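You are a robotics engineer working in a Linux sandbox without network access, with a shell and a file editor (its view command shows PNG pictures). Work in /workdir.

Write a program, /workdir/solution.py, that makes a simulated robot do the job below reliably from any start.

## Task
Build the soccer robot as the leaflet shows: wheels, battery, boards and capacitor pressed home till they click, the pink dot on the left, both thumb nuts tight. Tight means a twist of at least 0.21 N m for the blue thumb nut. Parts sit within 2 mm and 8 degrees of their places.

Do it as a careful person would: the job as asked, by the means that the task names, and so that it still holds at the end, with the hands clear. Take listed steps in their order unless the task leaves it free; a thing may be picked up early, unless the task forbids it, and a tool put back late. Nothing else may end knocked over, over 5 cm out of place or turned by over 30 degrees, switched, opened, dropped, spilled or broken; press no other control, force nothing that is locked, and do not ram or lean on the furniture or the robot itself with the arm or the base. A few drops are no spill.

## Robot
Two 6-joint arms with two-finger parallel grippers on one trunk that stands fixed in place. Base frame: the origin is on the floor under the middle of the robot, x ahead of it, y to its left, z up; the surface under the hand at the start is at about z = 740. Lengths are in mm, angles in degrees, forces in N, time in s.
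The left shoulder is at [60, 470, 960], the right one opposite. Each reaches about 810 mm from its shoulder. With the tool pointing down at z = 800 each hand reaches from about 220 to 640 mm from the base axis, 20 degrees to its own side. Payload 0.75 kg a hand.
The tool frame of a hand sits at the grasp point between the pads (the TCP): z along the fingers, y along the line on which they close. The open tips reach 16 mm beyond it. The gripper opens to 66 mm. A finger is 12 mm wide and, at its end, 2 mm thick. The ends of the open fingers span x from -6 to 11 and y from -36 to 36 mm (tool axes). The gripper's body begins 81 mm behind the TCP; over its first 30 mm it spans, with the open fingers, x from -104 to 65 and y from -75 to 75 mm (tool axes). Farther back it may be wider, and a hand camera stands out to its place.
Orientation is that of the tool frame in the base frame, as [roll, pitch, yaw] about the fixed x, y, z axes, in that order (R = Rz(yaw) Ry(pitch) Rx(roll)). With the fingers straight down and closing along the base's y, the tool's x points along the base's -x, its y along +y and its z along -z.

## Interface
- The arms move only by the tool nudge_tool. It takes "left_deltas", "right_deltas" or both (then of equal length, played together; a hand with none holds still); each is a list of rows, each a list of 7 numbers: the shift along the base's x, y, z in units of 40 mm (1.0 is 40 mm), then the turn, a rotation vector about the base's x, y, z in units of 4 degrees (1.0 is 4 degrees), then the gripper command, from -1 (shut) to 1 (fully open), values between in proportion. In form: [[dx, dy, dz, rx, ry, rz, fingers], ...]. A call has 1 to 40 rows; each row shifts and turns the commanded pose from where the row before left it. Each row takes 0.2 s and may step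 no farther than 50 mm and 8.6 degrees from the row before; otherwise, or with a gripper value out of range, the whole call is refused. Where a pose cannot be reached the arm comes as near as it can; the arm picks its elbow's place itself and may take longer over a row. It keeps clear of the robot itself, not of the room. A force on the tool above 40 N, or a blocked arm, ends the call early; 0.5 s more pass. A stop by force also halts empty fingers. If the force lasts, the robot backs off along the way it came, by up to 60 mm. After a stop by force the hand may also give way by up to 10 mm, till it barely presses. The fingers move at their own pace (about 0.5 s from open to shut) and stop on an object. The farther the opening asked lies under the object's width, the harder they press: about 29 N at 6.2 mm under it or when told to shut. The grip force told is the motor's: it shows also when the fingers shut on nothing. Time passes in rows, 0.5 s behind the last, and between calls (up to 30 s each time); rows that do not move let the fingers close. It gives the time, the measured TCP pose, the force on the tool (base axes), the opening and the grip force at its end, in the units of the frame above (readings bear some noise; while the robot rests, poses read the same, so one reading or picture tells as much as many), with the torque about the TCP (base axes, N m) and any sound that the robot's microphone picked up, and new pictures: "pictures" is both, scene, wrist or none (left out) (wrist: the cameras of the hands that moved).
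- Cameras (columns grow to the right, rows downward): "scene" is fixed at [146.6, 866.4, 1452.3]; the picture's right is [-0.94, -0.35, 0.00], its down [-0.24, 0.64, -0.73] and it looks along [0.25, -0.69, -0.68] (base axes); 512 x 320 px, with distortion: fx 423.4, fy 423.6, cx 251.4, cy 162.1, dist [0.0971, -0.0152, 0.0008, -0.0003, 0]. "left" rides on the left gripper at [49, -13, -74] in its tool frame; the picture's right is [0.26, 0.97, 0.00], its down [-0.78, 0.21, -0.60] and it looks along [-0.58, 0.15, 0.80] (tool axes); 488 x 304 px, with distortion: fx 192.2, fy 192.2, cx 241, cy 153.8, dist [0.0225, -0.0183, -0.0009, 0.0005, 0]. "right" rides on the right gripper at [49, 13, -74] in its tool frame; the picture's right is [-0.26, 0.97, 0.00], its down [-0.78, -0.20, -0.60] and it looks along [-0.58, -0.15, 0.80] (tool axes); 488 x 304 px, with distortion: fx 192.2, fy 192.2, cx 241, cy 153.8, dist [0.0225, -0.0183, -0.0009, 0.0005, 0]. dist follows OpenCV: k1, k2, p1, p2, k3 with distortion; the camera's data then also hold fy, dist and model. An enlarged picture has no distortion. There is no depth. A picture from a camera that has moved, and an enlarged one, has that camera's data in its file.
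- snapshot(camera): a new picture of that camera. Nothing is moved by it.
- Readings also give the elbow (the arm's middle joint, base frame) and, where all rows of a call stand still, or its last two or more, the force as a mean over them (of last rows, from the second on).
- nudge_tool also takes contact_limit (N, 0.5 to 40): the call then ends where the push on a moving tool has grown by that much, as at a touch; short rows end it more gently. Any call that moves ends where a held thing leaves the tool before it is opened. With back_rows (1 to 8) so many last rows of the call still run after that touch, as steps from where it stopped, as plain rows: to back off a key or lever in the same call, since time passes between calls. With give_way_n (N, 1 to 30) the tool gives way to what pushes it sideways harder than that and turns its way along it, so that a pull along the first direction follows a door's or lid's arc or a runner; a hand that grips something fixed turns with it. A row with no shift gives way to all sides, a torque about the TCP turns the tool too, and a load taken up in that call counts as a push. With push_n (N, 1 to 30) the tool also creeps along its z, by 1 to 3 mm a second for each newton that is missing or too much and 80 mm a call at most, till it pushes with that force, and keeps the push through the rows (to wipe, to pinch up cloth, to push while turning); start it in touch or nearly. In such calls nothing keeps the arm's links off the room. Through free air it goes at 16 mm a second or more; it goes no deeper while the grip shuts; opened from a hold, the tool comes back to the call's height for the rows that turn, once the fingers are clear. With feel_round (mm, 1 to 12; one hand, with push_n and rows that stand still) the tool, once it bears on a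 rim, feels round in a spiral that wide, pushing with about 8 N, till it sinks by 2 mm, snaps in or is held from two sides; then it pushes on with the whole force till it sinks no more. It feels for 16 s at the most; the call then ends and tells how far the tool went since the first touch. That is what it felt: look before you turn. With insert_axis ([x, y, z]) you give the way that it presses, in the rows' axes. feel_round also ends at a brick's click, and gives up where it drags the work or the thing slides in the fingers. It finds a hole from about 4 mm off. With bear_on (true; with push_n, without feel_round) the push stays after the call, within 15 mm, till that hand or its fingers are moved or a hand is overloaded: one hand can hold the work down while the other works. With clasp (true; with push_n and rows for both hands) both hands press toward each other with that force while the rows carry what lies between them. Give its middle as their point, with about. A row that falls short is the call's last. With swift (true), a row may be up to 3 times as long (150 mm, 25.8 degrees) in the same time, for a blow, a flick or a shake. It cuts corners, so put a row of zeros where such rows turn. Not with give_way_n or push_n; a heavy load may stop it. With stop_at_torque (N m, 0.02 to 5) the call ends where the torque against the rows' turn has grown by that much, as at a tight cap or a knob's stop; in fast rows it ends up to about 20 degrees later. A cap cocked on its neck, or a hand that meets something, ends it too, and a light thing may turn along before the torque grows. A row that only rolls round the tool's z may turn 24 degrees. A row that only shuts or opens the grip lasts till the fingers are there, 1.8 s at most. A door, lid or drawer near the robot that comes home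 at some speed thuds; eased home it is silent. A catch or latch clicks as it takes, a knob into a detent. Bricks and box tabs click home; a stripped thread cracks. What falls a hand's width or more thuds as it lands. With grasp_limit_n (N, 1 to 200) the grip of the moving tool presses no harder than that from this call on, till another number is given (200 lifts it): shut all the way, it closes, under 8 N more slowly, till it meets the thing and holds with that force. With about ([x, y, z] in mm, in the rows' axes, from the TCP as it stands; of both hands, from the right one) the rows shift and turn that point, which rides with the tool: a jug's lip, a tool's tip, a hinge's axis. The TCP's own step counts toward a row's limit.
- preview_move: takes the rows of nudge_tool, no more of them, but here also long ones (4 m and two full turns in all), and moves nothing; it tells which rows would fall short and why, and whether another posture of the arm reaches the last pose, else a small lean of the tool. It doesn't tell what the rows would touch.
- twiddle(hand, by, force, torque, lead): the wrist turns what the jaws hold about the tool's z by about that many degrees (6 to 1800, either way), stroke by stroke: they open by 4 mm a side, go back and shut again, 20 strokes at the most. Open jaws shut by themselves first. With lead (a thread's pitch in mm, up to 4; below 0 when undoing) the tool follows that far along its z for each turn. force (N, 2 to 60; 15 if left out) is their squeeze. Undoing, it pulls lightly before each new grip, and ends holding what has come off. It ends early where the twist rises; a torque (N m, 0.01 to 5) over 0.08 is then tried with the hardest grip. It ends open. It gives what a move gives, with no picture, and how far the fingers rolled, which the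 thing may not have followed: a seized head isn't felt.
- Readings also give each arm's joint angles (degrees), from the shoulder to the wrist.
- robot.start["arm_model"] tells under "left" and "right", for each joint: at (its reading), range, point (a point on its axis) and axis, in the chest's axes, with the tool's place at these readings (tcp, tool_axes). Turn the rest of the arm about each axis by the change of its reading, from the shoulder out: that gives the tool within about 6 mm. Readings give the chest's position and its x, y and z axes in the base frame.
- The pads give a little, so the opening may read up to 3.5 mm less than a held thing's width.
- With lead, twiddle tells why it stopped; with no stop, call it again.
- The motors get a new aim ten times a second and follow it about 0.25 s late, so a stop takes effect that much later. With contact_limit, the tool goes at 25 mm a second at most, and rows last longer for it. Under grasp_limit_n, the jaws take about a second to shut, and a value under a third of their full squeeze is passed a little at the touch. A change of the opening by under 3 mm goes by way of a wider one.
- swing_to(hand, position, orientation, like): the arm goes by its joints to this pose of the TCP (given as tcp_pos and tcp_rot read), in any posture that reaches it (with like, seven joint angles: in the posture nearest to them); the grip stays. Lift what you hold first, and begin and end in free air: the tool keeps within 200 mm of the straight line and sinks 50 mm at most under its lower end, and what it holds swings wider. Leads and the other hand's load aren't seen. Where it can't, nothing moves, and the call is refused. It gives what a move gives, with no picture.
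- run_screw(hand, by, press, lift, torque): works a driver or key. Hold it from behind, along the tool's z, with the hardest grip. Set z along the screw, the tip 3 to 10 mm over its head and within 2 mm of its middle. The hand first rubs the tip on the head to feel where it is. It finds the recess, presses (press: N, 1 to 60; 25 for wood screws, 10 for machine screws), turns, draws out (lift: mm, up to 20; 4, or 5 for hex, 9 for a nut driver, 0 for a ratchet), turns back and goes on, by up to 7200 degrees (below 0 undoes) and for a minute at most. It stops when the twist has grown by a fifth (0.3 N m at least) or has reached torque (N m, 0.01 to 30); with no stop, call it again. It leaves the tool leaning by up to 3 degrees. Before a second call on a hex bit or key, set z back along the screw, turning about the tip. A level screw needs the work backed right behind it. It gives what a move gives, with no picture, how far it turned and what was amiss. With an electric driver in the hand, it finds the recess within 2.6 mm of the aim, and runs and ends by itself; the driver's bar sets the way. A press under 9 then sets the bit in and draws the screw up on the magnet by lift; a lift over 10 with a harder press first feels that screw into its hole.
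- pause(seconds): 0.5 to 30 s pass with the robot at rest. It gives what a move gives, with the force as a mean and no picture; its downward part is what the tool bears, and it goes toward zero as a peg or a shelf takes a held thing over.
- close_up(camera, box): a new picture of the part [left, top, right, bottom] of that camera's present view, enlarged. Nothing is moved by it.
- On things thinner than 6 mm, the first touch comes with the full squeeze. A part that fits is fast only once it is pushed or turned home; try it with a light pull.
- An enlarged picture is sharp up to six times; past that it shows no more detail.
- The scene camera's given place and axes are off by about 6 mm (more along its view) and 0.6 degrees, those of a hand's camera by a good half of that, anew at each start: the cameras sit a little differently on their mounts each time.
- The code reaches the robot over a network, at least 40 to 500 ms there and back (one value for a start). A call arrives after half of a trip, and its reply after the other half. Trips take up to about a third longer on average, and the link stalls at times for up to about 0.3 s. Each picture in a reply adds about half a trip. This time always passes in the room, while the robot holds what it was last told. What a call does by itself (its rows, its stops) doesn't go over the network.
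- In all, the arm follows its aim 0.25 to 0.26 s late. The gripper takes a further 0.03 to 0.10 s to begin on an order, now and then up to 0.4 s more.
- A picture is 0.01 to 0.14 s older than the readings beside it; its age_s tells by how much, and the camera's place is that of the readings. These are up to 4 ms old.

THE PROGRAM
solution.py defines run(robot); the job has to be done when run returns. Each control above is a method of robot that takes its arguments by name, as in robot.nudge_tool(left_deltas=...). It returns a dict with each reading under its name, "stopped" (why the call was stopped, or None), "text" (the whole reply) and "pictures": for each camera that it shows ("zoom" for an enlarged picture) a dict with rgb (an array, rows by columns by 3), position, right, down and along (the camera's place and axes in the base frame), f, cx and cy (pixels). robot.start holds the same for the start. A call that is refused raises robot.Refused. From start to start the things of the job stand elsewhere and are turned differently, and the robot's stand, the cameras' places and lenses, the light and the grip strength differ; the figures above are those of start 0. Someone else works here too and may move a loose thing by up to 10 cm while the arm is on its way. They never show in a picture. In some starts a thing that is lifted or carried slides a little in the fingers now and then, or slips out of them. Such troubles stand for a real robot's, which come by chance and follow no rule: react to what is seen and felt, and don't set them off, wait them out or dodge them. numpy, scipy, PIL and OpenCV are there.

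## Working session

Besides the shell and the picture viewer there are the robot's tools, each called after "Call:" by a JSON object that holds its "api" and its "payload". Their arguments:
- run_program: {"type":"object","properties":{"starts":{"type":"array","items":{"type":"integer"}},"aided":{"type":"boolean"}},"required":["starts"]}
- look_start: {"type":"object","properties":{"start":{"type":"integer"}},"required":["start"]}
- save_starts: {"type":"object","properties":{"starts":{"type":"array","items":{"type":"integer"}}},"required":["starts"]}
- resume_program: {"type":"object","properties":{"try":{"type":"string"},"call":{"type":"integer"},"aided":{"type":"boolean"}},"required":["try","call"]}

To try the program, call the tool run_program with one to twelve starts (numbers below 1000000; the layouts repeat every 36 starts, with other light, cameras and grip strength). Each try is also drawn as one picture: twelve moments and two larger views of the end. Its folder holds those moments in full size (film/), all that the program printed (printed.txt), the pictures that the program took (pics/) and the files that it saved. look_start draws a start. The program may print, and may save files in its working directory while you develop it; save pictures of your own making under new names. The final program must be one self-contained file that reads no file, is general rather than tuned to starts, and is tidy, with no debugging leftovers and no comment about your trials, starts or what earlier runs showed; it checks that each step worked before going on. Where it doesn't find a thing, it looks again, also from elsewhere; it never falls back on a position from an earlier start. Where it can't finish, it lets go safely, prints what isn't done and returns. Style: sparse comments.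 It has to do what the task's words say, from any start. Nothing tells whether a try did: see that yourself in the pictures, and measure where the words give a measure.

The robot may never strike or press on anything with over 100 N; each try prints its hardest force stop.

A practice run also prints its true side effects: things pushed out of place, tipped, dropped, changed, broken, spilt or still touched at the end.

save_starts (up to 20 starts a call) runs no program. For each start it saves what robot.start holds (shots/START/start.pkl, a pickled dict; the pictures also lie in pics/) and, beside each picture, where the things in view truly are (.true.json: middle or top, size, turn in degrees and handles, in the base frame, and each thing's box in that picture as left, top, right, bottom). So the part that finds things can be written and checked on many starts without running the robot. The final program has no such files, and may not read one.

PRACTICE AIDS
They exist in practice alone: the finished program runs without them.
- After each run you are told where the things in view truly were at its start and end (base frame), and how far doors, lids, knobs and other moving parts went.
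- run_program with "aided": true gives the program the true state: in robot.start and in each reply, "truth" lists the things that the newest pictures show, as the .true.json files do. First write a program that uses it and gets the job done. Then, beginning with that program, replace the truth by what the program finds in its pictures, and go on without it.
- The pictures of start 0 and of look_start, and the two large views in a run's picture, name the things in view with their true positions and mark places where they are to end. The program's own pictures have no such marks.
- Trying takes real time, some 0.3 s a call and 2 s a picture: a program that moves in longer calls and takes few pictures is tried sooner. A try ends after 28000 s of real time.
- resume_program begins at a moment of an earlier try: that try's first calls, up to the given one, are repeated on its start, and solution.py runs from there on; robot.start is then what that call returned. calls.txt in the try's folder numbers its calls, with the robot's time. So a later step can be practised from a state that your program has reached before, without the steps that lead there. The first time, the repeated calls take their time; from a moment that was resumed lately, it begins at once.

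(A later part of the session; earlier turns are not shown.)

```bash
cd /workdir && cat dev/parts.py dev/arm.py
```

```text
# ---------------------------------------------------------------- the parts, each in a frame of its own (mm)

TABLE = 740.
PLATE = 34.5
CRADLES = (45, -45, 125, -125)
RODS = ((5, 66), (5, -66))
ROD_TOP = 95.
DECK_TOP = 30.5
TIP, PAD = 15.6, 3.
SOCKETS = {'red': (50, 26, 20.3), 'blue': (50, -28, 14.3), 'capacitor': (-44, 26, 8.3)}


def polygon(r, n, phase=0.):
    a = np.radians(np.arange(n) * 360 / n + phase)
    return np.c_[r * np.cos(a), r * np.sin(a)]


def wall(s, a, b, at, thick, height, T=EYE):
    """A black wall from x=a to b with its inner face at y=at and a lead-in along its top."""
    section = ((at, 0), (at + thick, 0), (at + thick, height), (at + 0.75 * thick, height), (at, height - 1.9))
    s.hull([(x, y, z) for x in (a, b) for y, z in section], 'black', T)


def chassis_shape():
    s = Shape()
    half = [(-73, 50), (-20.3, 86.9), (0, 90), (18, 88), (34, 83), (83, 34), (88, 18)]
    s.prism(half + [(90, 0)] + [(x, -y) for x, y in half], -4, 0, 'plate', edges=False)
    for a in CRADLES:
        T = spin(Z, a - 90)
        s.box(-8, 8, 29.2, 80.6, 0, 0.5, 'mat', T)
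        wall(s, -7, 7, 29.2, -2.6, 17.5, T)
        for k in (1, -1):
            for u in (36.5, 73.5):
                wall(s, u - 3.4, u + 3.4, k * 13.1, k * 2.6, 17.4, spin(Z, a))
            wall(s, k * 5.2, k * 12.8, 80.6, 2.6, 15.2, T)
    wall(s, -15.9, 15.9, 27.7, -2.6, 8.7, spin(Z, 90))
    for k in (1, -1):
        wall(s, -35.8, -27.7, k * 13.35, k * 2.6, 8.5)
        wall(s, -68.3, -60.2, k * 13.35, k * 2.6, 8.5)
        wall(s, k * 4.6, k * 15.9, 68.3, 2.6, 8.7, spin(Z, 90))
    for x, y in RODS:
        s.prism(polygon(6.95, 6), 0, 26.5, 'brass', pose((x, y, 0)))
        s.cyl(3, 26.5, ROD_TOP - 1.5, 'steel', pose((x, y, 0)), 's')
    s.prism(polygon(5.15, 6), 0, 26.5, 'brass', pose((70, 0, 0)))
    return s.done()


def deck_shape():
    s = Shape()
    a = np.linspace(-1, 1, 41) * np.arccos(-66 / 82)
    rim = np.c_[82 * np.cos(a), 82 * np.sin(a)]
    s.prism(rim, -4, 0, 'green', edges=False)
    s.segs += [np.c_[rim[[i - 1, i]], [0, 0]] for i in range(len(rim))]
    pocket = pose((5, 0, 0))
    wall(s, -19, 19, 35.3, 2.7, 11, pocket)
    for k in (1, -1):
        s.dot(3.4, 5, 66 * k, 0, 'hole')
        wall(s, k * 6.5, k * 19, -35.3, -2.7, 11, pocket)
        for j in (1, -1):
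            wall(s, j * 15.1, j * 35.3, 16.3, 2.7, 11, pocket @ spin(Z, 90 * k))
    s.box(-2, 12, -45, -40.2, 0, 9.9, 'yellow')
    for x, y, half in SOCKETS.values():
        T = spin(Z, -90, (x, y, 0))
        wall(s, -half - 2.6, half + 2.6, 3.3, 2.6, 8.7, T)
        for k in (1, -1):
            wall(s, k * 3.2, k * (half + 2.6), -3.3, -2.6, 8.7, T)
            wall(s, -3.3, 3.3, k * half, k * 2.6, 8.7, pose((x, y, 0)))
    s.box(-54, -30, -36.2, -11.8, 0, 2, 'steel', edges=False)
    for k in range(-3, 4):
        s.box(-54, -30, -24.85 + 3.8 * k, -23.15 + 3.8 * k, 2, 16, 'steel', edges=abs(k) == 3)
    for x, y, a, b in ((69, 14, 3, 6), (70, -12, 4, 4), (31, 59, 5, 3), (-25.5, 51.5, 4.5, 4.5), (-27.8, 4.5, 6, 3.5),
                       (-29, -51, 3, 5), (30, -58, 4, 4)):
        s.box(x - a, x + a, y - b, y + b, 0, 1.2, 'mat')
    return s.done()


def finger_points(width, k):
    return [(x, k * (width / 2 + y), z) for xs, ys, z in (((-1.05, 8.75), (-0.08, 1.94), TIP), ((-20, 21.1), (4.92, 24.7), -42))
            for x in xs for y in ys]


@lru_cache(64)
def fingers_shape(width):
    s = Shape()
    for k in (1, -1):
        s.hull(finger_points(width, k), 'finger')
        s.cyl(9.5, 5.5, 27, 'finger', spin(X, -90 * k, (21.2, k * width / 2, -56.7)), '')
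        s.hull([(x, k * (width / 2 + y), z) for x, z in ((-20, -42), (21.1, -42), (-27, -62), (26, -50), (-22, -85), (26, -85))
                for y in (5.5, 27)], 'finger', edges=False)
    return s.done()


def motor_shape():
    s = Shape()
    s.cyl(12.2, 0, 3.5, 'black')
    s.cyl(12.35, 3.5, 10.7, 'steel', edges='s')
    s.cyl(12.4, 10.7, 24, 'yellow')
    s.cyl(12.35, 24, 31, 'steel', edges='s')
    s.cyl(12.5, 31, 50.4, 'steel', edges='ts')
    s.cyl(4, 50.4, 57, 'brass')
    s.cyl(2, 57, 66, 'steel', edges='s')
    return s.done()


def wheel_shape():
    s = Shape()
    s.cyl(24.8, 4, 12, 'yellow', edges='s')
    s.cyl(23.3, 1.7, 14.3, 'yellow', edges='bt')
    for k in range(16):
        s.cyl(8, -1.7, 1.7, 'black', spin(Z, 22.5 * k) @ spin(X, 90, (19.6, 0, 8)))
    s.dot(2.1, 0, 0, 14.3, 'hole')
    return s.done()


def solenoid_shape():
    s = Shape()
    s.box(-20, 20, -13, 13, 0, 24, 'steel')
    s.box(-32.3, -29.4, -25.8, 25.8, 3, 21, 'red')
    s.cyl(3, -29.4, -20, 'steel', spin(Y, 90, (0, 0, 12)), 's')
    return s.done()


def battery_shape():
    s = Shape()
    s.box(-16, 16, -35, 35, 0, 26, 'orange')
    s.box(-6, 6, -40, -35, 2, 9, 'yellow')
    return s.done()


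def plug_shape(half):
    s = Shape()
    s.box(-3, 3, -half, half, 0, 12, 'black')
    s.box(-5, -3, -2.8, 2.8, 0, 10, 'black')
    return s


def board_shape(colour):
    half = 24 if colour == 'red' else 18
    s = plug_shape(half - 4)
    s.box(-0.8, 0.8, -half, half, 12, 48, colour)
    if colour == 'red':
        for y in (-16.5, -5.5, 5.5, 16.5):
            s.box(-3, -0.8, y - 4.5, y + 4.5, 28, 39, 'black')
        s.box(-3.4, -0.8, -16, 16, 17, 23, 'steel')
    else:
        s.box(-2, -0.8, 1, 14, 23, 37, 'black')
        s.box(-3.2, -0.8, -15, -3, 19, 37, 'steel')
    return s.done()


def capacitor_shape():
    s = plug_shape(8)
    s.cyl(11, 12, 15, 'black', edges='bs')
    s.cyl(10.8, 15, 43.5, 'black', edges='s')
    s.cyl(9.5, 43.5, 45, 'black', edges='')
    s.dot(8.6, 0, 0, 45, 'grey')
    return s.done()


def spacer_shape():
    s = Shape()
    s.cyl(9, 0, 40, 'white')
    for z in (0, 40):
        s.dot(3.5, 0, 0, z, 'hole')
    return s.done()


def bar_shape():
    s = Shape()
    s.box(-22, 22, -82, 82, 0, 8, 'black')
    for y, r, colour in ((34, 13, 'pink'), (0, 15, 'yellow'), (-34, 13, 'lime')):
        s.dot(r, 0, y, 8, colour)
    return s.done()


def nut_shape():
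    s = Shape()
    s.cyl(7, 0, 6, 'blue', edges='')
    s.cyl(14, 6, 15, 'blue')
    s.dot(3.1, 0, 0, 15, 'hole')
    return s.done()


def fan(centre, axis, width, past, cost=0., step=10):
    """Grips that close along axis on centre, coming from all round, with the tips going past the centre."""
    out = []
    for a in range(0, 360, step):
        z = turn(axis * a) @ (-Z if abs(axis[2]) < 0.5 else X)
        for y in (axis, -axis):
            x = np.cross(y, z)
            out.append((pose(centre + (past - TIP) * z - PAD * x, np.c_[x, y, z]), width, cost))
    return out


def resting(shape, R):
    """The pose, turned by R, in which the shape lies on z = 0 with its middle over the origin."""
    low = (np.vstack(shape.corners) @ R[2]).min()
    return pose((*-(R @ shape.mid)[:2], -low), R)


UP, OVER, SIDE = (0, 0, 0), (180, 0, 0), (0, 90, 0)
RESTS = {'solenoid': [UP, OVER], 'motor': [UP, SIDE], 'wheel': [UP, OVER], 'battery': [UP, OVER, SIDE, (0, -90, 0)], 'spacer': [UP, SIDE],
         'capacitor': [UP, SIDE], 'red': [UP, (0, 93, 0), (0, -93, 0)], 'blue': [UP, (0, 93, 0), (0, -93, 0)], 'nut': [UP, OVER], 'bar': [UP, OVER]}
PARKINGS = {'motor': [(0, 4), (1, 6)], 'spacer': [(0, 4), (1, 8)], 'capacitor': [(0, 9)], 'red': [], 'blue': [], 'deck': [(0, 7)]}


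class Kind:
    """A sort of part: its shape, its grips (tool poses in its frame) and the turns that leave it the same."""

    def __init__(self, name, shape, grips=(), turns=1, ends_alike=False):
        self.name, self.shape, self.round = name, shape, turns > 1
        self.points = shape.surface(2.5)
        self.bounds = Shape()
        self.bounds.box(*np.c_[shape.lo, shape.hi].ravel(), 'any')
        self.bounds.done()
        self.lead = 12.5 if name == 'motor' else shape.mid[2] - shape.lo[2]
        self.grips, self.widths, self.costs = (np.array([g[k] for g in grips]) for k in range(3))
        self.same = np.array([spin(Z, a) for a in np.arange(turns) * 360 / turns])
        self.rests = [resting(shape, turn(v)) for v in RESTS.get(name, [(0, 0, 0)])]
        self.parkings = [(self.rests[k], cost) for k, cost in PARKINGS.get(name, [(0, 4)])]
        if ends_alike:
            self.same = np.vstack([self.same, self.same @ spin(X, 180, 2 * shape.mid)])


def fans(axis, width, *spots, step=10):
    return [g for *centre, past, cost in spots for g in fan(centre, axis, width, past, cost, step)]


def board_grips(half):
    return (fans(X, 1.6, (0, 0, 38, 8, 0), (0, 0, 43, 4.5, 1)) + fans(X, 1.6, *((0, k * (half - 7), 42, 5, 1.5) for k in (1, -1)), step=5) +
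            fans(Y, 2 * half, (0, 0, 37, 7, 0.5), (0, 0, 43, 5, 1), (0, 0, 19, 5, 1.2)) + fans(Y, 2 * half - 8, (0, 0, 6, 4, 1.5)))


KINDS = {k.name: k for k in (
    Kind('chassis', chassis_shape()),
    Kind('solenoid', solenoid_shape(), fans(Y, 26, (0, 0, 14, 8, 0), (0, 0, 18, 5, .8), (13, 0, 14, 6, 1.2), (-12, 0, 14, 6, 1.2), (0, 0, 7, 5, 1)) +
         fans(Z, 24, (0, 0, 12, 6, 1), (12, 0, 12, 5, 1.4)) + fans(X, 52.3, (-6.15, 0, 13, 6, 1.5))),
    Kind('motor', motor_shape(), fans(Y, 25, (0, 0, 25.5, 7, 0), (0, 0, 25.5, 3.5, 1.5), (0, 0, 20, 7, .6), (0, 0, 31, 7, .6),
                                      (0, 0, 31, 3.5, 2), (0, 0, 7, 6, 1.2), (0, 0, 44, 6, 1.2)), 60),
    Kind('wheel', wheel_shape(), fans(Y, 55.5, (0, 0, 8, 5.5, 0), (0, 0, 9, 4, .6)) + fans(Z, 16, (19, 0, 8, 8, 2.5), (21, 0, 8, 5, 3)), 60),
    Kind('deck', deck_shape(), fans(X, 38, (5, 25, 6.5, 4, 0), (5, -25, 6.5, 4, 0)) + fans(X, 24, (-42, -24, 10, 6, 1)) +
         fans(Y, 24.4, (-42, -24, 10, 6, 1)) + [g for x, y, half in SOCKETS.values() for g in fans(Y, 2 * half + 5.2, (x, y, 5.5, 3, 2))] +
         fans(Z, 4, *((x, y, -2, 6, 2) for x, y in polygon(68, 12, 15)), step=30)),
    Kind('battery', battery_shape(), fans(X, 32, *((0, y, 16, 8 - abs(y) / 14, min(abs(y) / 12, 1.2)) for y in (0, 8, -8, 28, -28))) +
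         fans(Z, 26, *((0, y, 13, 8, 1) for y in (0, 24, -24)))),
    Kind('capacitor', capacitor_shape(), [g for a in range(0, 180, 15) for g in fans(turn(Z * a) @ Y, 22, (0, 0, 36, 7, 0), (0, 0, 20, 6, .7), step=15)]),
    Kind('blue', board_shape('blue'), board_grips(18)),
    Kind('red', board_shape('red'), board_grips(24)),
    Kind('spacer', spacer_shape(), fans(Y, 18, (0, 0, 32, 7, 0), (0, 0, 20, 7, 0), (0, 0, 8, 7, 0)), 36, True),
    Kind('bar', bar_shape(), fans(X, 44, *((0, y, 4, 6, abs(y) / 25) for y in (0, 25, -25, 48, -48))) + fans(Z, 8, *((0, y, 4, 8, 2) for y in (50, -50)), step=30)),
    Kind('nut', nut_shape(), fans(Y, 28, (0, 0, 10.5, 5, 0)), 36))}


# ---------------------------------------------------------------- one arm

# Spread of the small shifts (mm) and turns (degrees) by which each joint and the camera may differ from the readings.
ERRORS = np.array([[.5, .5, .5, .1, .1, .7], [.5, .5, .5, .1, .7, .1], [.7, .7, .7, .1, .7, .1], [.7, .7, .7, .15, .15, 3],
                   [.7, 1.5, .7, .25, 3, .15], [.7, .7, .5, .25, .25, 3], [.3, .3, .3, .35, .35, .35]])
STIFFNESS = np.array([3.6, 4.2, 5., 1.5, 1.8, 1.2])


class Arm:
    """Moves one arm to true poses, allowing for its errors and for the friction in its joints."""

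    def __init__(self, robot, side):
        self.robot, self.side = robot, side
        self.errors = np.zeros((7, 6))
        self.trim = np.zeros((2, 6))
        self.grip, self.held, self.hold, self.heard = 1., None, None, ''
        self.take(robot.start)
        self.cmd = self.q.copy()
        pic = robot.start['pictures'][side]
        self.lens = pic['f'], pic['cx'], pic['cy']
        given = View(pic).read
        self.nominal = pose((48.55, -13 if side == 'left' else 13, -74.25), self.read[:3, :3].T @ given[:3, :3])
        self.shift = (self.read @ self.nominal - given)[:3, 3]
        self.mount = self.nominal

    def take(self, reply):
        side = self.side
        self.reply = reply
        self.read = pose(reply[side + '_tcp_pos'], Rot.from_euler('xyz', reply[side + '_tcp_rot'], degrees=True).as_matrix())
        joints = np.delete(reply[side + '_joint angles'], 2) * SIGNS[side]
        q = ik(side, self.read)
        self.q = q if np.abs(q - joints).max() < 1.5 else joints
        self.width = float(reply[side + '_grip_width'])
        self.force = np.array(reply[side + '_force'], float)
        self.heard += ' '.join(line for line in reply.get('text', '').splitlines() if 'sound' in line)
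        trace('reply', self, reply)

    def frames(self, q):
        """The frame before each joint and, last, the true pose of the tool."""
        out = [pose(SHOULDER[self.side])]
        for a, axis, link, e in zip(q, AXES, LINKS, self.errors):
            out.append(out[-1] @ pose(e[:3], turn(e[3:])) @ spin(axis, a) @ pose(link))
        return out

    def true(self, q):
        return self.frames(q)[-1]

    @property
    def T(self):
        return self.true(self.q)

    @property
    def camera(self):
        """The camera's pose in the tool frame."""
        return pose(self.errors[6, :3], turn(self.errors[6, 3:])) @ self.mount

    @property
    def offsets(self):
        return (self.errors[:6, 3:] * AXES).sum(1)

    def aim(self, G):
        """The joint readings at which the tool truly is at G."""
        q = ik(self.side, G) - self.offsets
        if np.isnan(q).any():
            return q
        for _ in range(3):
            T, J = self.true(q), jacobian(self.side, q + self.offsets)
            miss = np.r_[G[:3, 3] - T[:3, 3], rotvec(G[:3, :3] @ T[:3, :3].T)]
            q = q + np.linalg.solve(J.T @ J + 0.003 * np.eye(6), J.T @ miss)
        return q

    def band(self, q):
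        """How far the command has to lead each joint to move it down (first row) or up."""
        points, _, T = chain(self.side, q)
        out = np.linalg.norm((np.vstack([points[2:4], T[:3, 3]]) - points[0])[:, :2], axis=1)
        load = out @ (0.3, 0.4, 0.3) / 400
        bias = np.array([0.07, -1.35 * load, -0.36, -0.08, -0.1, 0.17])
        half = np.array([0.08, 0.5 + 0.47 * load, 0.3, 0.06, 0.08, 0.15])
        return np.array([bias - half, bias + half]) + self.trim

    def send(self, commands, **options):
        """Run rows through these joint commands."""
        rows, last = [], fk(self.side, self.cmd)
        for c in commands:
            T = fk(self.side, c)
            step = np.r_[(T[:3, 3] - last[:3, 3]) / 40, rotvec(T[:3, :3] @ last[:3, :3].T) / 4]
            n = max(1, int(np.ceil(max(np.linalg.norm(step[:3]) / 1.2, np.linalg.norm(step[3:]) / 2.1))))
            rows += [[*map(float, step / n), float(self.grip)]] * n
            last = T
        for k in range(0, len(rows), 40):
            self.take(self.robot.nudge_tool(**{self.side + '_deltas': rows[k:k + 40]}, **options))
            if self.reply['stopped']:
                self.cmd = self.q
                return self.reply
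        self.cmd = np.array(commands[-1])
        return self.reply

    def follow(self, path, rest=1, **options):
        """Lead the joints through these readings."""
        commands, q, lead = [], self.q, self.cmd - self.q
        for goal in path:
            low, high = self.band(goal)
            fresh = np.clip(lead + 15 * (goal - q), low, high)
            if np.abs(fresh - lead).max() > 0.7 and len(path) > 1:
                commands.append(q + fresh)
            commands.append(goal + fresh)
            moved, q, lead = goal - q, goal, fresh
        self.send(commands + commands[-1:] * rest, **options)
        return moved

    def line(self, G, pace=15., free=True, **options):
        """Move the tool straight to G, by about pace mm a row. In free air, learn from where it ends."""
        T, start = self.T, self.q
        shift, twist = G[:3, 3] - T[:3, 3], rotvec(G[:3, :3] @ T[:3, :3].T)
        n = max(1, int(np.ceil(max(np.linalg.norm(shift), 4 * np.linalg.norm(twist)) / pace)))
        path = [self.q]
        for s in np.arange(1, n + 1) / n:
            path.append(self.aim(pose(T[:3, 3] + s * shift, turn(s * twist) @ T[:3, :3])))
        if np.isnan(path).any():
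            raise Trouble('a straight move leaves the reach of the arm')
        moved = self.follow(path[1:], **options)
        if free and not self.reply['stopped']:
            miss = path[-1] - self.q
            sure = (np.abs(self.q - start) > 0.25) & (np.abs(moved) > 0.07) & (np.abs(miss) < 0.8)
            self.trim[(moved > 0).astype(int), np.arange(6)] += 0.3 * miss * sure
        return self.reply

    def miss(self, G, point=(0, 0, 0)):
        """Shift of a point of the tool, and turn, from here to G."""
        T = self.T
        return np.r_[apply(G, point) - apply(T, point), rotvec(G[:3, :3] @ T[:3, :3].T)]

    def settle(self, G, within=0.6, point=(0, 0, 0), tries=4, **options):
        for _ in range(tries):
            miss = self.miss(G, point)
            if np.linalg.norm(miss[:3]) < within and np.linalg.norm(miss[3:]) < 0.7:
                break
            self.line(G, **options)

    def push(self, G, force, point=(0, 0, 0), rows=2):
        """Aim at G and bear on with this force, acting at a point of the tool."""
        q = self.aim(G)
        joints, axes, T = chain(self.side, q)
        torque = np.cross(axes, apply(T, point) - joints) @ force / 1000
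        low, high = self.band(q)
        goal = q + (low + high) / 2 + (high - low) / 2 * np.clip(2 * torque, -1, 1) + torque / STIFFNESS
        return self.send([*np.linspace(self.cmd, goal, rows + 1)[1:], goal])

    def relax(self):
        return self.send([self.q + self.band(self.q).mean(0)] * 2)

    def fingers(self, width, **options):
        self.grip = float(np.clip(width / 33 - 1, -1, 1))
        return self.send([self.cmd], **options)

    def view(self, pic):
        view = View(pic)
        view.arm, view.width = self, self.width
        view.q = ik(self.side, pose(self.shift) @ view.read @ inv(self.nominal))
        if not np.abs(view.q - self.q).max() < 3:
            view.q = self.q
        return self.place(view)

    def place(self, view):
        view.tool = self.true(view.q)
        view.T = view.tool @ self.camera
        return view

    def zoom(self, box):
        return self.view(self.robot.close_up(camera=self.side, box=[float(b) for b in box])['pictures']['zoom'])

    def look(self, points):
        """An enlarged picture that takes in these points, as far as the camera sees them."""
        f, *c = self.lens
        p = apply(inv(self.T @ self.camera), points)
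        uv = np.clip(p[:, :2] / np.maximum(p[:, 2:], 20) * f + c, 0, (487, 303))
        half = np.array([1.6, 1]) * np.clip((np.ptp(uv, axis=0) / (3.2, 2)).max() + 2, 26, 151)
        mid = np.clip((uv.min(0) + uv.max(0)) / 2, half, (487, 303) - half)
        return self.zoom(np.r_[mid - half, mid + half])


def skew(v):
    return np.cross(np.eye(3), v)


def calibrate(arms, sights, chassis, guess):
    """Fit the arms' errors and the chassis's pose to all sights of the chassis; gives that pose."""
    mid = KINDS['chassis'].shape.mid
    prior = 1 / np.r_[np.tile(ERRORS.ravel(), len(arms)), 60, 60, 20, .03, .03, 30] ** 2
    for _ in range(3):
        centre = apply(chassis, mid)
        x = np.r_[np.ravel([a.errors for a in arms]), centre - apply(guess, mid), rotvec(chassis[:3, :3] @ guess[:3, :3].T)]
        H, g = np.diag(prior), -prior * x
        for arm, q, seen, cov in sights:
            frames = arm.frames(q)
            camera = frames[-1] @ arm.camera
            T = camera @ seen
            miss = np.r_[apply(T, mid) - centre, rotvec(T[:3, :3] @ chassis[:3, :3].T)]
            moves = [np.block([[F[:3, :3], np.radians(skew(F[:3, 3] - centre)) @ F[:3, :3]], [np.zeros((3, 3)), F[:3, :3]]])
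                     for F in frames]
            J = np.zeros((6, len(x)))
            k = 42 * arms.index(arm)
            J[:, k:k + 42], J[:, -6:] = np.hstack(moves), -np.eye(6)
            W = np.linalg.inv(3 * cov + moves[-1] @ np.diag(np.repeat([.2, .08], 3) ** 2) @ moves[-1].T)
            W = W / (1 + miss @ W @ miss / 40 * (_ > 0))
            H, g = H + J.T @ W @ J, g - J.T @ W @ miss
        step = np.linalg.solve(H, g)
        for k, arm in enumerate(arms):
            arm.errors += step[42 * k:42 * k + 42].reshape(7, 6)
        chassis = nudged(chassis, step[-6:], centre)
    return chassis
```

```bash
cd /workdir && cat dev/plan.py
```

```text
# ---------------------------------------------------------------- choosing grips, handovers and ways

SIDES = ('left', 'right')
OTHER = {'left': 'right', 'right': 'left'}
STANDOFF = 50.
Hold = namedtuple('Hold', 'cost side grip width part')
Goal = namedtuple('Goal', 'T way stroke final', defaults=[True])
Way = namedtuple('Way', 'cost thing hold goal taker')
NO_HOLD, NO_WAY = Hold(np.inf, *[None] * 4), Way(np.inf, *[None] * 4)
# At the edge of reach a part may be taken askew, or left a little off its seat and pressed home afterwards.
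OFF_PICK = [((0, 0, 0, 0, 0, a), 3 + abs(a) / 5) for a in (12, -12, 24, -24)] + [
    ((0, 0, abs(a) / 4, x * a, y * a, 0), 4 + abs(a) / 4) for a in (10, -10, 18, -18) for x, y in polygon(1, 8)[:4]]
OFF_GOAL = {'motor': [((0, 0, up, 0, 0, 0), 1 + up / 2) for up in (3, 6, 9, 12)],
            **{name: [((0, 0, 0, 0, 0, a), 3 + abs(a)) for a in (2, -2, 4, -4, 6, -6)] for name in ('red', 'blue')}}


@lru_cache(None)
def gripper(side, width):
    """The room that a hand takes, a little enlarged behind the fingers."""
    s = Shape()
    for k in (1, -1):
        s.hull(finger_points(width, k), 'finger')
        s.box(-28, 32, k * (width / 2 + 3), k * (width / 2 + 29), -86, -42, 'finger')
    eye = -13 if side == 'left' else 13
    for box in ((-25, 25, -78, 78, -101, -67), (17, 68, eye - 14, eye + 14, -95, -64), (-113, -17, -27, 27, -139, -89),
                (-39, 43, -39, 39, -240, -98)):
        s.box(*box, 'finger')
    s.done()
    points = s.outline(s.mid, 3.)[0]
    s.points = np.vstack([s.tips, points[points[:, 2] > -15], thin(points, 14)])
    return s


def opened(width, extra=14):
    return int(min(66, width + extra))


def clearance(shape, T, points):
    p = T[:3, :3].T @ points.T - (T[:3, 3] @ T[:3, :3] + shape.mid)[:, None]
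    p = p[:, (np.abs(p) < (shape.hi - shape.mid + 12)[:, None]).all(0)]
    return min(12., shape.gaps(p.T + shape.mid).min()) if p.size else 12.


def limb_gap(side, q, points):
    """Distance of the points from the forearm and the upper arm."""
    joints, gap = chain(side, q)[0], np.inf
    for a, b in ((joints[1], joints[2]), (joints[2], joints[4])):
        s = np.clip((points - a) @ (b - a) / ((b - a) @ (b - a)), 0, 1)
        gap = min(gap, np.linalg.norm(points - a - s[:, None] * (b - a), axis=1).min(initial=np.inf) - 45)
    return gap


def arms_gap(a, qa, b, qb, hands=True):
    gap = np.inf
    for (s, q), (t, r) in (((a, qa), (b, qb)), ((b, qb), (a, qa))):
        hand = apply(fk(s, q), gripper(s, 66).points)
        joints = chain(s, q)[0]
        gap = min(gap, limb_gap(t, r, hand), limb_gap(t, r, np.linspace(joints[2], joints[4], 8)) - 45)
        if hands:
            gap = min(gap, 3 * clearance(gripper(t, 66), fk(t, r), hand) - 6)
    return gap


def strain(q):
    """How awkward each posture is; infinite near the end of a joint's travel or a singular wrist."""
    head, lift, elbow, roll, pitch, spin_ = np.moveaxis(q, -1, 0)
    ok = (elbow > 21) & (elbow < 150) & (lift < 68.6) & (lift > -45) & (np.abs(head) < 110) & (np.abs(roll) < 155)
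    ok &= (pitch > 8) & (pitch < 118) & (np.abs(spin_) < 165)
    over = np.maximum([44 - elbow, 34 - pitch, np.abs(roll) - 90, np.abs(spin_) - 135, elbow - 125, lift - 60], 0)
    return np.where(ok, np.tensordot(1 / np.square([13., 14, 60, 30, 15, 6]), over ** 2, 1), np.inf)


def raised(side, q, lift, draw):
    """The first three joint angles with the wrist lifted and drawn toward the shoulder."""
    wrist = chain(side, q)[0][4] - SHOULDER[side]
    wrist += Z * lift - unit(wrist * (1, 1, 0)) * min(draw, np.hypot(*wrist[:2]) - 220)
    wrist[:2] *= min(1, np.sqrt(595 ** 2 - wrist[2] ** 2) / np.hypot(*wrist[:2]))
    return ik(side, pose(SHOULDER[side] + wrist + HAND * Z))[:3]


def back(G, distance):
    return G @ pose((0, 0, -distance))


class Station:
    """The ways in which one hand can take a part where it lies, or put it on its goal."""

    def __init__(self, world, side, thing, goal=None, hold=None, askew=False, stride=1, away=None):
        kind = thing.kind
        self.side, self.goal, self.cache = side, goal, {}
        self.grips, self.widths, costs = (kind.grips, kind.widths, kind.costs) if hold is None else (
            hold.grip[None], [hold.width], np.zeros(1))
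        T = thing.T if goal is None else goal.T
        changes = [((0,) * 6, 0), *((OFF_GOAL.get(kind.name, ()) if goal else () if kind.round else OFF_PICK) if askew else ())]
        self.parts = np.vstack([nudged(T, np.array(c, float), apply(T, kind.shape.mid)) @ kind.same[::stride] for c, _ in changes])
        self.G = G = self.parts @ self.grips[:, None]
        costs = costs[:, None] + np.repeat([extra for _, extra in changes], len(kind.same[::stride]))
        way, stroke = (Z, 40) if goal is None else goal[1:3]
        self.path = [G, back(G, 20), back(G, STANDOFF if goal is None else 30), pose(way * stroke / 2) @ G, pose(way * (stroke + 8)) @ G]
        postures = [ik(side, self.path[k]) for k in (0, 2, 4)]
        cost = np.max([strain(q) for q in postures], 0) + costs
        cost[np.ptp(postures, axis=0).max(-1) > 70] = np.inf
        along = np.degrees(np.arccos(np.clip(-G[..., :3, 2] @ way, -1, 1)))
        sight = np.degrees(np.arccos(np.clip(G[..., 2, :3] @ (0.55, 0, -0.83), -1, 1)))
        cost += (along / 45) ** 2 * (1 if goal else 0.5) + (np.maximum(sight - 45, 0) / 30) ** 2
        for width in set(self.widths):
            k = np.equal(self.widths, width)
            low = (G[k][..., 2, :3] @ gripper(side, opened(width)).tips.T).min(-1) + G[k][..., 2, 3] - TABLE
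            cost[k] += np.where(low < 1.2, np.inf, np.maximum(3 - low, 0) / 2)
        self.rough = cost
        self.bound = cost.min(1)
        self.room = lambda: world.near(away or thing, T, goal is None)

    def crowding(self, g, s):
        hand = gripper(self.side, opened(self.widths[g], 14 if self.goal is None else 5))
        if callable(self.room):
            self.room = self.room()
        solid, vague, tall = self.room
        gap, doubt = 12., 12.
        for k, poses in enumerate(self.path[:3] if self.goal is None else self.path):
            gap = min(gap, clearance(hand, poses[g, s], solid))
            if gap < 1.2:
                return np.inf
            doubt = min(doubt, clearance(hand, poses[g, s], vague))
        doubt = min(doubt, limb_gap(self.side, ik(self.side, self.G[g, s]), tall))
        return max(4.5 - gap, 0) * 0.7 + max(4 - doubt, 0) * 0.8

    def best(self, g):
        if g not in self.cache:
            cost, which = np.inf, 0
            for s in np.argsort(self.rough[g])[:24]:
                if self.rough[g, s] >= cost:
                    break
                cost, which = min((cost, which), (self.rough[g, s] + self.crowding(g, s), s))
            self.cache[g] = Hold(cost, self.side, self.grips[g], self.widths[g], self.parts[which])
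        return self.cache[g]

    def holds(self, most=120):
        found = []
        for g in np.argsort(self.bound):
            if len(found) >= most or not np.isfinite(self.bound[g]):
                break
            if np.isfinite(self.best(g).cost):
                found.append(self.best(g))
        return sorted(found, key=lambda h: h.cost)


def direct(pick, place, limit=np.inf):
    """The best grip that serves both stations, with the cost of both."""
    found = NO_HOLD
    bound = pick.bound + place.bound
    for g in np.argsort(bound):
        if bound[g] >= min(found.cost, limit):
            break
        if np.isfinite(place.best(g).cost) and pick.best(g).cost + place.best(g).cost < found.cost:
            found = pick.best(g)._replace(cost=pick.best(g).cost + place.best(g).cost)
    return found


def hands_gap(giver, taker):
    """Room between two hands on one part, also while the one comes and the other goes."""
    a, b = gripper(giver.side, opened(giver.width, 9)), gripper(taker.side, opened(taker.width))
    gap = 12.
    for out, in_ in ((0, 0), (0, 12), (12, 0), (0, 30), (30, 0)):
        T = inv(back(giver.grip, out)) @ back(taker.grip, in_)
        gap = min(gap, clearance(b, T, a.points))
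        if gap < 2.5:
            break
        gap = min(gap, clearance(a, inv(T), b.points))
    return gap


TURNS = np.array([pose(R=R) for R in Rot.random(2500, random_state=1).as_matrix()])


def meeting(world, kind, giver, taker, check=False):
    """Cost and pose of the part at which both hands reach it best."""
    T = np.vstack([pose(world.meeting_point + (dx, 0, 0)) @ TURNS @ pose(-kind.shape.mid) for dx in (0, 50)])
    cost = np.repeat([0, 0.5], len(TURNS))
    for h in (giver, taker):
        G = T @ h.grip
        q, far = ik(h.side, G), ik(h.side, back(G, STANDOFF))
        cost = cost + np.maximum(strain(q), strain(far)) + (1 + G[:, 2, 2]) ** 2 + np.where(np.abs(q - far).max(1) > 50, np.inf, 0)
    solid = thin(np.vstack(world.around(world.meeting_point, 400, world.carried)), 8) if check else None
    for k in np.argsort(cost)[:25]:
        if not np.isfinite(cost[k]):
            break
        G = [T[k] @ h.grip for h in (giver, taker)]
        if arms_gap(giver.side, ik(giver.side, G[0]), taker.side, ik(taker.side, G[1]), False) > 15 and (not check or all(
                clearance(gripper(h.side, 66), back(g, d), solid) > 10 for h, g in zip((giver, taker), G) for d in (0, STANDOFF))):
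            return cost[k], T[k]
    return np.inf, None


def handover(world, kind, givers, takers, limit=np.inf, enough=6):
    """The cheapest pair of holds between which the part can change hands: cost, giver, taker."""
    found, tried = (np.inf, None, None), 0
    turns = kind.same[::max(1, len(kind.same) // 20)]
    for cost, a, b in sorted(((a.cost + b.cost, a, b) for a in givers for b in takers if a.side != b.side), key=lambda c: c[0]):
        if cost + 5 >= min(found[0], limit) or tried >= enough:
            break
        grips = [g for g in turns @ b.grip if g[:3, 2] @ a.grip[:3, 2] < 0.75]
        gaps = [hands_gap(a, b._replace(grip=g)) for g in grips]
        for k in np.argsort(gaps)[::-1][:3]:
            if gaps[k] >= 2.5:
                taker = b._replace(grip=grips[k])
                total = cost + 5 + max(8 - gaps[k], 0) * 0.6 + meeting(world, kind, a, taker)[0] / 2
                tried += np.isfinite(total)
                if total < found[0]:
                    found = total, a, taker
    return found


@lru_cache(None)
def free_holds(kind, side):
    """A spread of holds that a hand can take on the part in mid-air."""
    order = np.lexsort((np.random.default_rng(0).random(len(kind.costs)), kind.costs // 1.5))
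    return [Hold(kind.costs[g], side, kind.grips[g], kind.widths[g], None) for g in order
            if clearance(gripper(side, opened(kind.widths[g])), kind.grips[g], kind.points) > 2.5]


def two_handovers(world, kind, starts, ends):
    found = np.inf, None, None
    for side in SIDES:
        first, last = ([h for h in holds if h.side != side][:25] for holds in (starts, ends))
        wins = 0
        for between in free_holds(kind, side)[:400] if first and last else ():
            onward = handover(world, kind, [between._replace(cost=0)], last, enough=1)[0]
            if np.isfinite(onward):
                way = handover(world, kind, first, [between._replace(cost=between.cost + onward + 2)], enough=1)
                found = min(found, way, key=lambda w: w[0])
                wins += np.isfinite(way[0])
            if wins >= 5:
                break
    return found


def goals_of(name):
    """Where parts of a kind go in the chassis's frame, the way they come from and how far they slide."""
    def down(x, y, z, stroke):
        return Goal(pose((x, y, z)), Z, stroke)
    if name in ('motor', 'wheel'):
        u = 29.6 if name == 'motor' else 84.5
        frames = [spin(Z, a) @ spin(Y, 90, (u, 0, 13)) for a in CRADLES]
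        return [Goal(T, Z, 18) if name == 'motor' else Goal(T, T[:3, 2], 14) for T in frames]
    if name in SOCKETS:
        return [down(*SOCKETS[name][:2], DECK_TOP, 9)]
    if name in ('spacer', 'nut'):
        z = DECK_TOP if name == 'spacer' else DECK_TOP + 48
        return [down(x, y, z, ROD_TOP - z) for x, y in RODS]
    return [{'solenoid': down(-48, 0, 0, 9), 'deck': down(0, 0, DECK_TOP, ROD_TOP - DECK_TOP + 4), 'battery': down(5, 0, DECK_TOP, 11),
             'bar': down(5, 0, DECK_TOP + 40, ROD_TOP - DECK_TOP - 40)}[name]]


STEPS = ('solenoid', 'motor', 'wheel', 'deck', 'battery', 'capacitor', 'blue', 'red', 'spacer', 'bar', 'nut')


class Thing:
    def __init__(self, kind, T):
        self.kind, self.T, self.fitted = kind, T, False

    @property
    def centre(self):
        return apply(self.T, self.kind.shape.mid)


class World:
    """What is known of the table: the parts, and points on whatever else stands there."""

    def __init__(self):
        self.things, self.chassis, self.carried = [], None, None
        self.clutter, self.bare = np.zeros((0, 3)), np.zeros((0, 2))
        self.meeting_point = None

    def around(self, p, radius, without=None):
        solid = [apply(t.T, t.kind.points) for t in self.things if t is not without and np.linalg.norm(t.centre - p) < radius + 60]
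        solid += [np.c_[polygon(100, 24) + SHOULDER[s][:2], [z] * 24] for s in SIDES for z in range(740, 900, 30)]
        solid = np.vstack(solid)
        return [P[np.linalg.norm(P - p, axis=1) < radius] for P in (solid, self.clutter)]

    def near(self, thing, T, counted):
        """Points on the parts round a part at T (with its own, if counted), on clutter, and on all that is tall."""
        p, size = apply(T, thing.kind.shape.mid), thing.kind.shape.radius
        solid, vague = self.around(p, 260 + size, thing)
        close = np.linalg.norm(solid - p, axis=1) < size + 22
        solid = np.vstack([solid[close], thin(solid[~close], 6), *[apply(T, thing.kind.points)] * counted])
        tall = np.vstack(self.around(p, 500, thing))
        return solid, vague, thin(tall[tall[:, 2] > TABLE + 50], 15)

    def goals(self, name):
        C = self.chassis.T
        taken = [t.centre for t in self.things if t.fitted and t.kind.name == name]
        goals = [Goal(C @ T, C[:3, :3] @ way, stroke) for T, way, stroke, _ in goals_of(name)]
        return [g for g in goals if all(np.linalg.norm(apply(g.T, KINDS[name].shape.mid) - c) > 25 for c in taken)]

    def free_spots(self, thing, sides):
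        """Up to two places on the table with room for the part, within easy reach of these arms."""
        points = thin(np.vstack(self.around(self.chassis.centre, 900, thing)), 6)
        room = cKDTree(points[:, :2]).query(self.bare)[0] - thing.kind.shape.radius
        far = np.max([np.linalg.norm(self.bare - SHOULDER[s][:2], axis=1) for s in sides], 0)
        cost = np.maximum(50 - room, 0) * 2.5 + np.maximum(np.abs(far - 400), 50) + np.where((room < 12) | (far > 660), np.inf, 0)
        spots = []
        while len(spots) < 2 and np.isfinite(cost.min()):
            spots.append(np.r_[self.bare[cost.argmin()], TABLE])
            cost[np.linalg.norm(self.bare - spots[-1][:2], axis=1) < 70] = np.inf
        return spots

    def loose(self, name):
        return [t for t in self.things if t.kind.name == name and not t.fitted]


def by_cost(stations):
    return sorted((h for s in stations for h in s.holds()), key=lambda h: h.cost)


class InHand:
    """Stands in for a station where the part is held already."""

    def __init__(self, hold):
        self.hold, self.side, self.bound = hold._replace(cost=0.), hold.side, np.zeros(1)

    def best(self, g):
        return self.hold

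    def holds(self):
        return [self.hold]


def by_table(world, thing, source, places, hold, limit):
    """The best way that sets the part down and takes it up anew."""
    best, kind = NO_WAY, thing.kind
    stride = 1 + len(kind.same) // 25
    for side in SIDES:
        ends = [p for p in places if p.side == side and p.holds(1)]
        floor = source.bound.min() + min([p.holds(1)[0].cost for p in ends], default=np.inf)
        for spot in world.free_spots(thing, {side, source.side}) if floor + 4 < limit else ():
            for rest, extra in kind.parkings:
                for yaw in range(0, 1 if kind.round and rest[2, 2] > 0.9 else 360, 20):
                    if floor + extra >= min(limit, best.cost):
                        break
                    parked = Thing(kind, spin(Z, yaw, spot) @ rest)
                    goal = Goal(parked.T, Z, 10, False)
                    again = Station(world, side, parked, stride=stride, away=thing)
                    onward = min((direct(again, p, min(limit, best.cost) - extra) for p in ends), key=lambda h: h.cost).cost + extra
                    if np.isfinite(onward):
                        first = direct(source, Station(world, source.side, thing, goal, hold, stride=stride), min(limit, best.cost) - onward)
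                        if first.cost + onward < best.cost:
                            best = Way(first.cost + onward, thing, first, goal, None)
    return best


def choose(world, things, goals, hold=None, parking=True):
    """The best next move for one of these parts, or for the one in the hand."""
    best, kind = NO_WAY, things[0].kind
    for askew in (False, True):
        sources = {t: [InHand(hold)] if hold else [Station(world, s, t, askew=askew) for s in SIDES] for t in things}
        places = [Station(world, s, things[0], goal, None, askew) for goal in goals for s in SIDES]
        for t in things:
            for source in sources[t]:
                for place in [Station(world, hold.side, t, goal, hold, askew) for goal in goals] if hold else places:
                    first = direct(source, place, best.cost) if place.side == source.side else NO_HOLD
                    if first.cost < best.cost:
                        best = Way(first.cost, t, first, place.goal, None)
        for t in sorted(things, key=lambda t: min(s.bound.min() for s in sources[t])):
            for source in sources[t] if parking and best.cost > 8 else ():
                best = min(best, by_table(world, t, source, places, hold, best.cost), key=lambda w: w.cost)
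            if best.cost > 8:
                starts, ends = by_cost(sources[t]), by_cost(places)
                cost, giver, taker = handover(world, kind, starts, ends, best.cost)
                if askew and min(cost, best.cost) > 25:
                    cost, giver, taker = min((cost, giver, taker), two_handovers(world, kind, starts, ends), key=lambda w: w[0])
                if cost < best.cost:
                    best = Way(cost, t, giver, None, taker)
            if np.isfinite(best.cost):
                break
        if best.cost < 15:
            break
    return best
```

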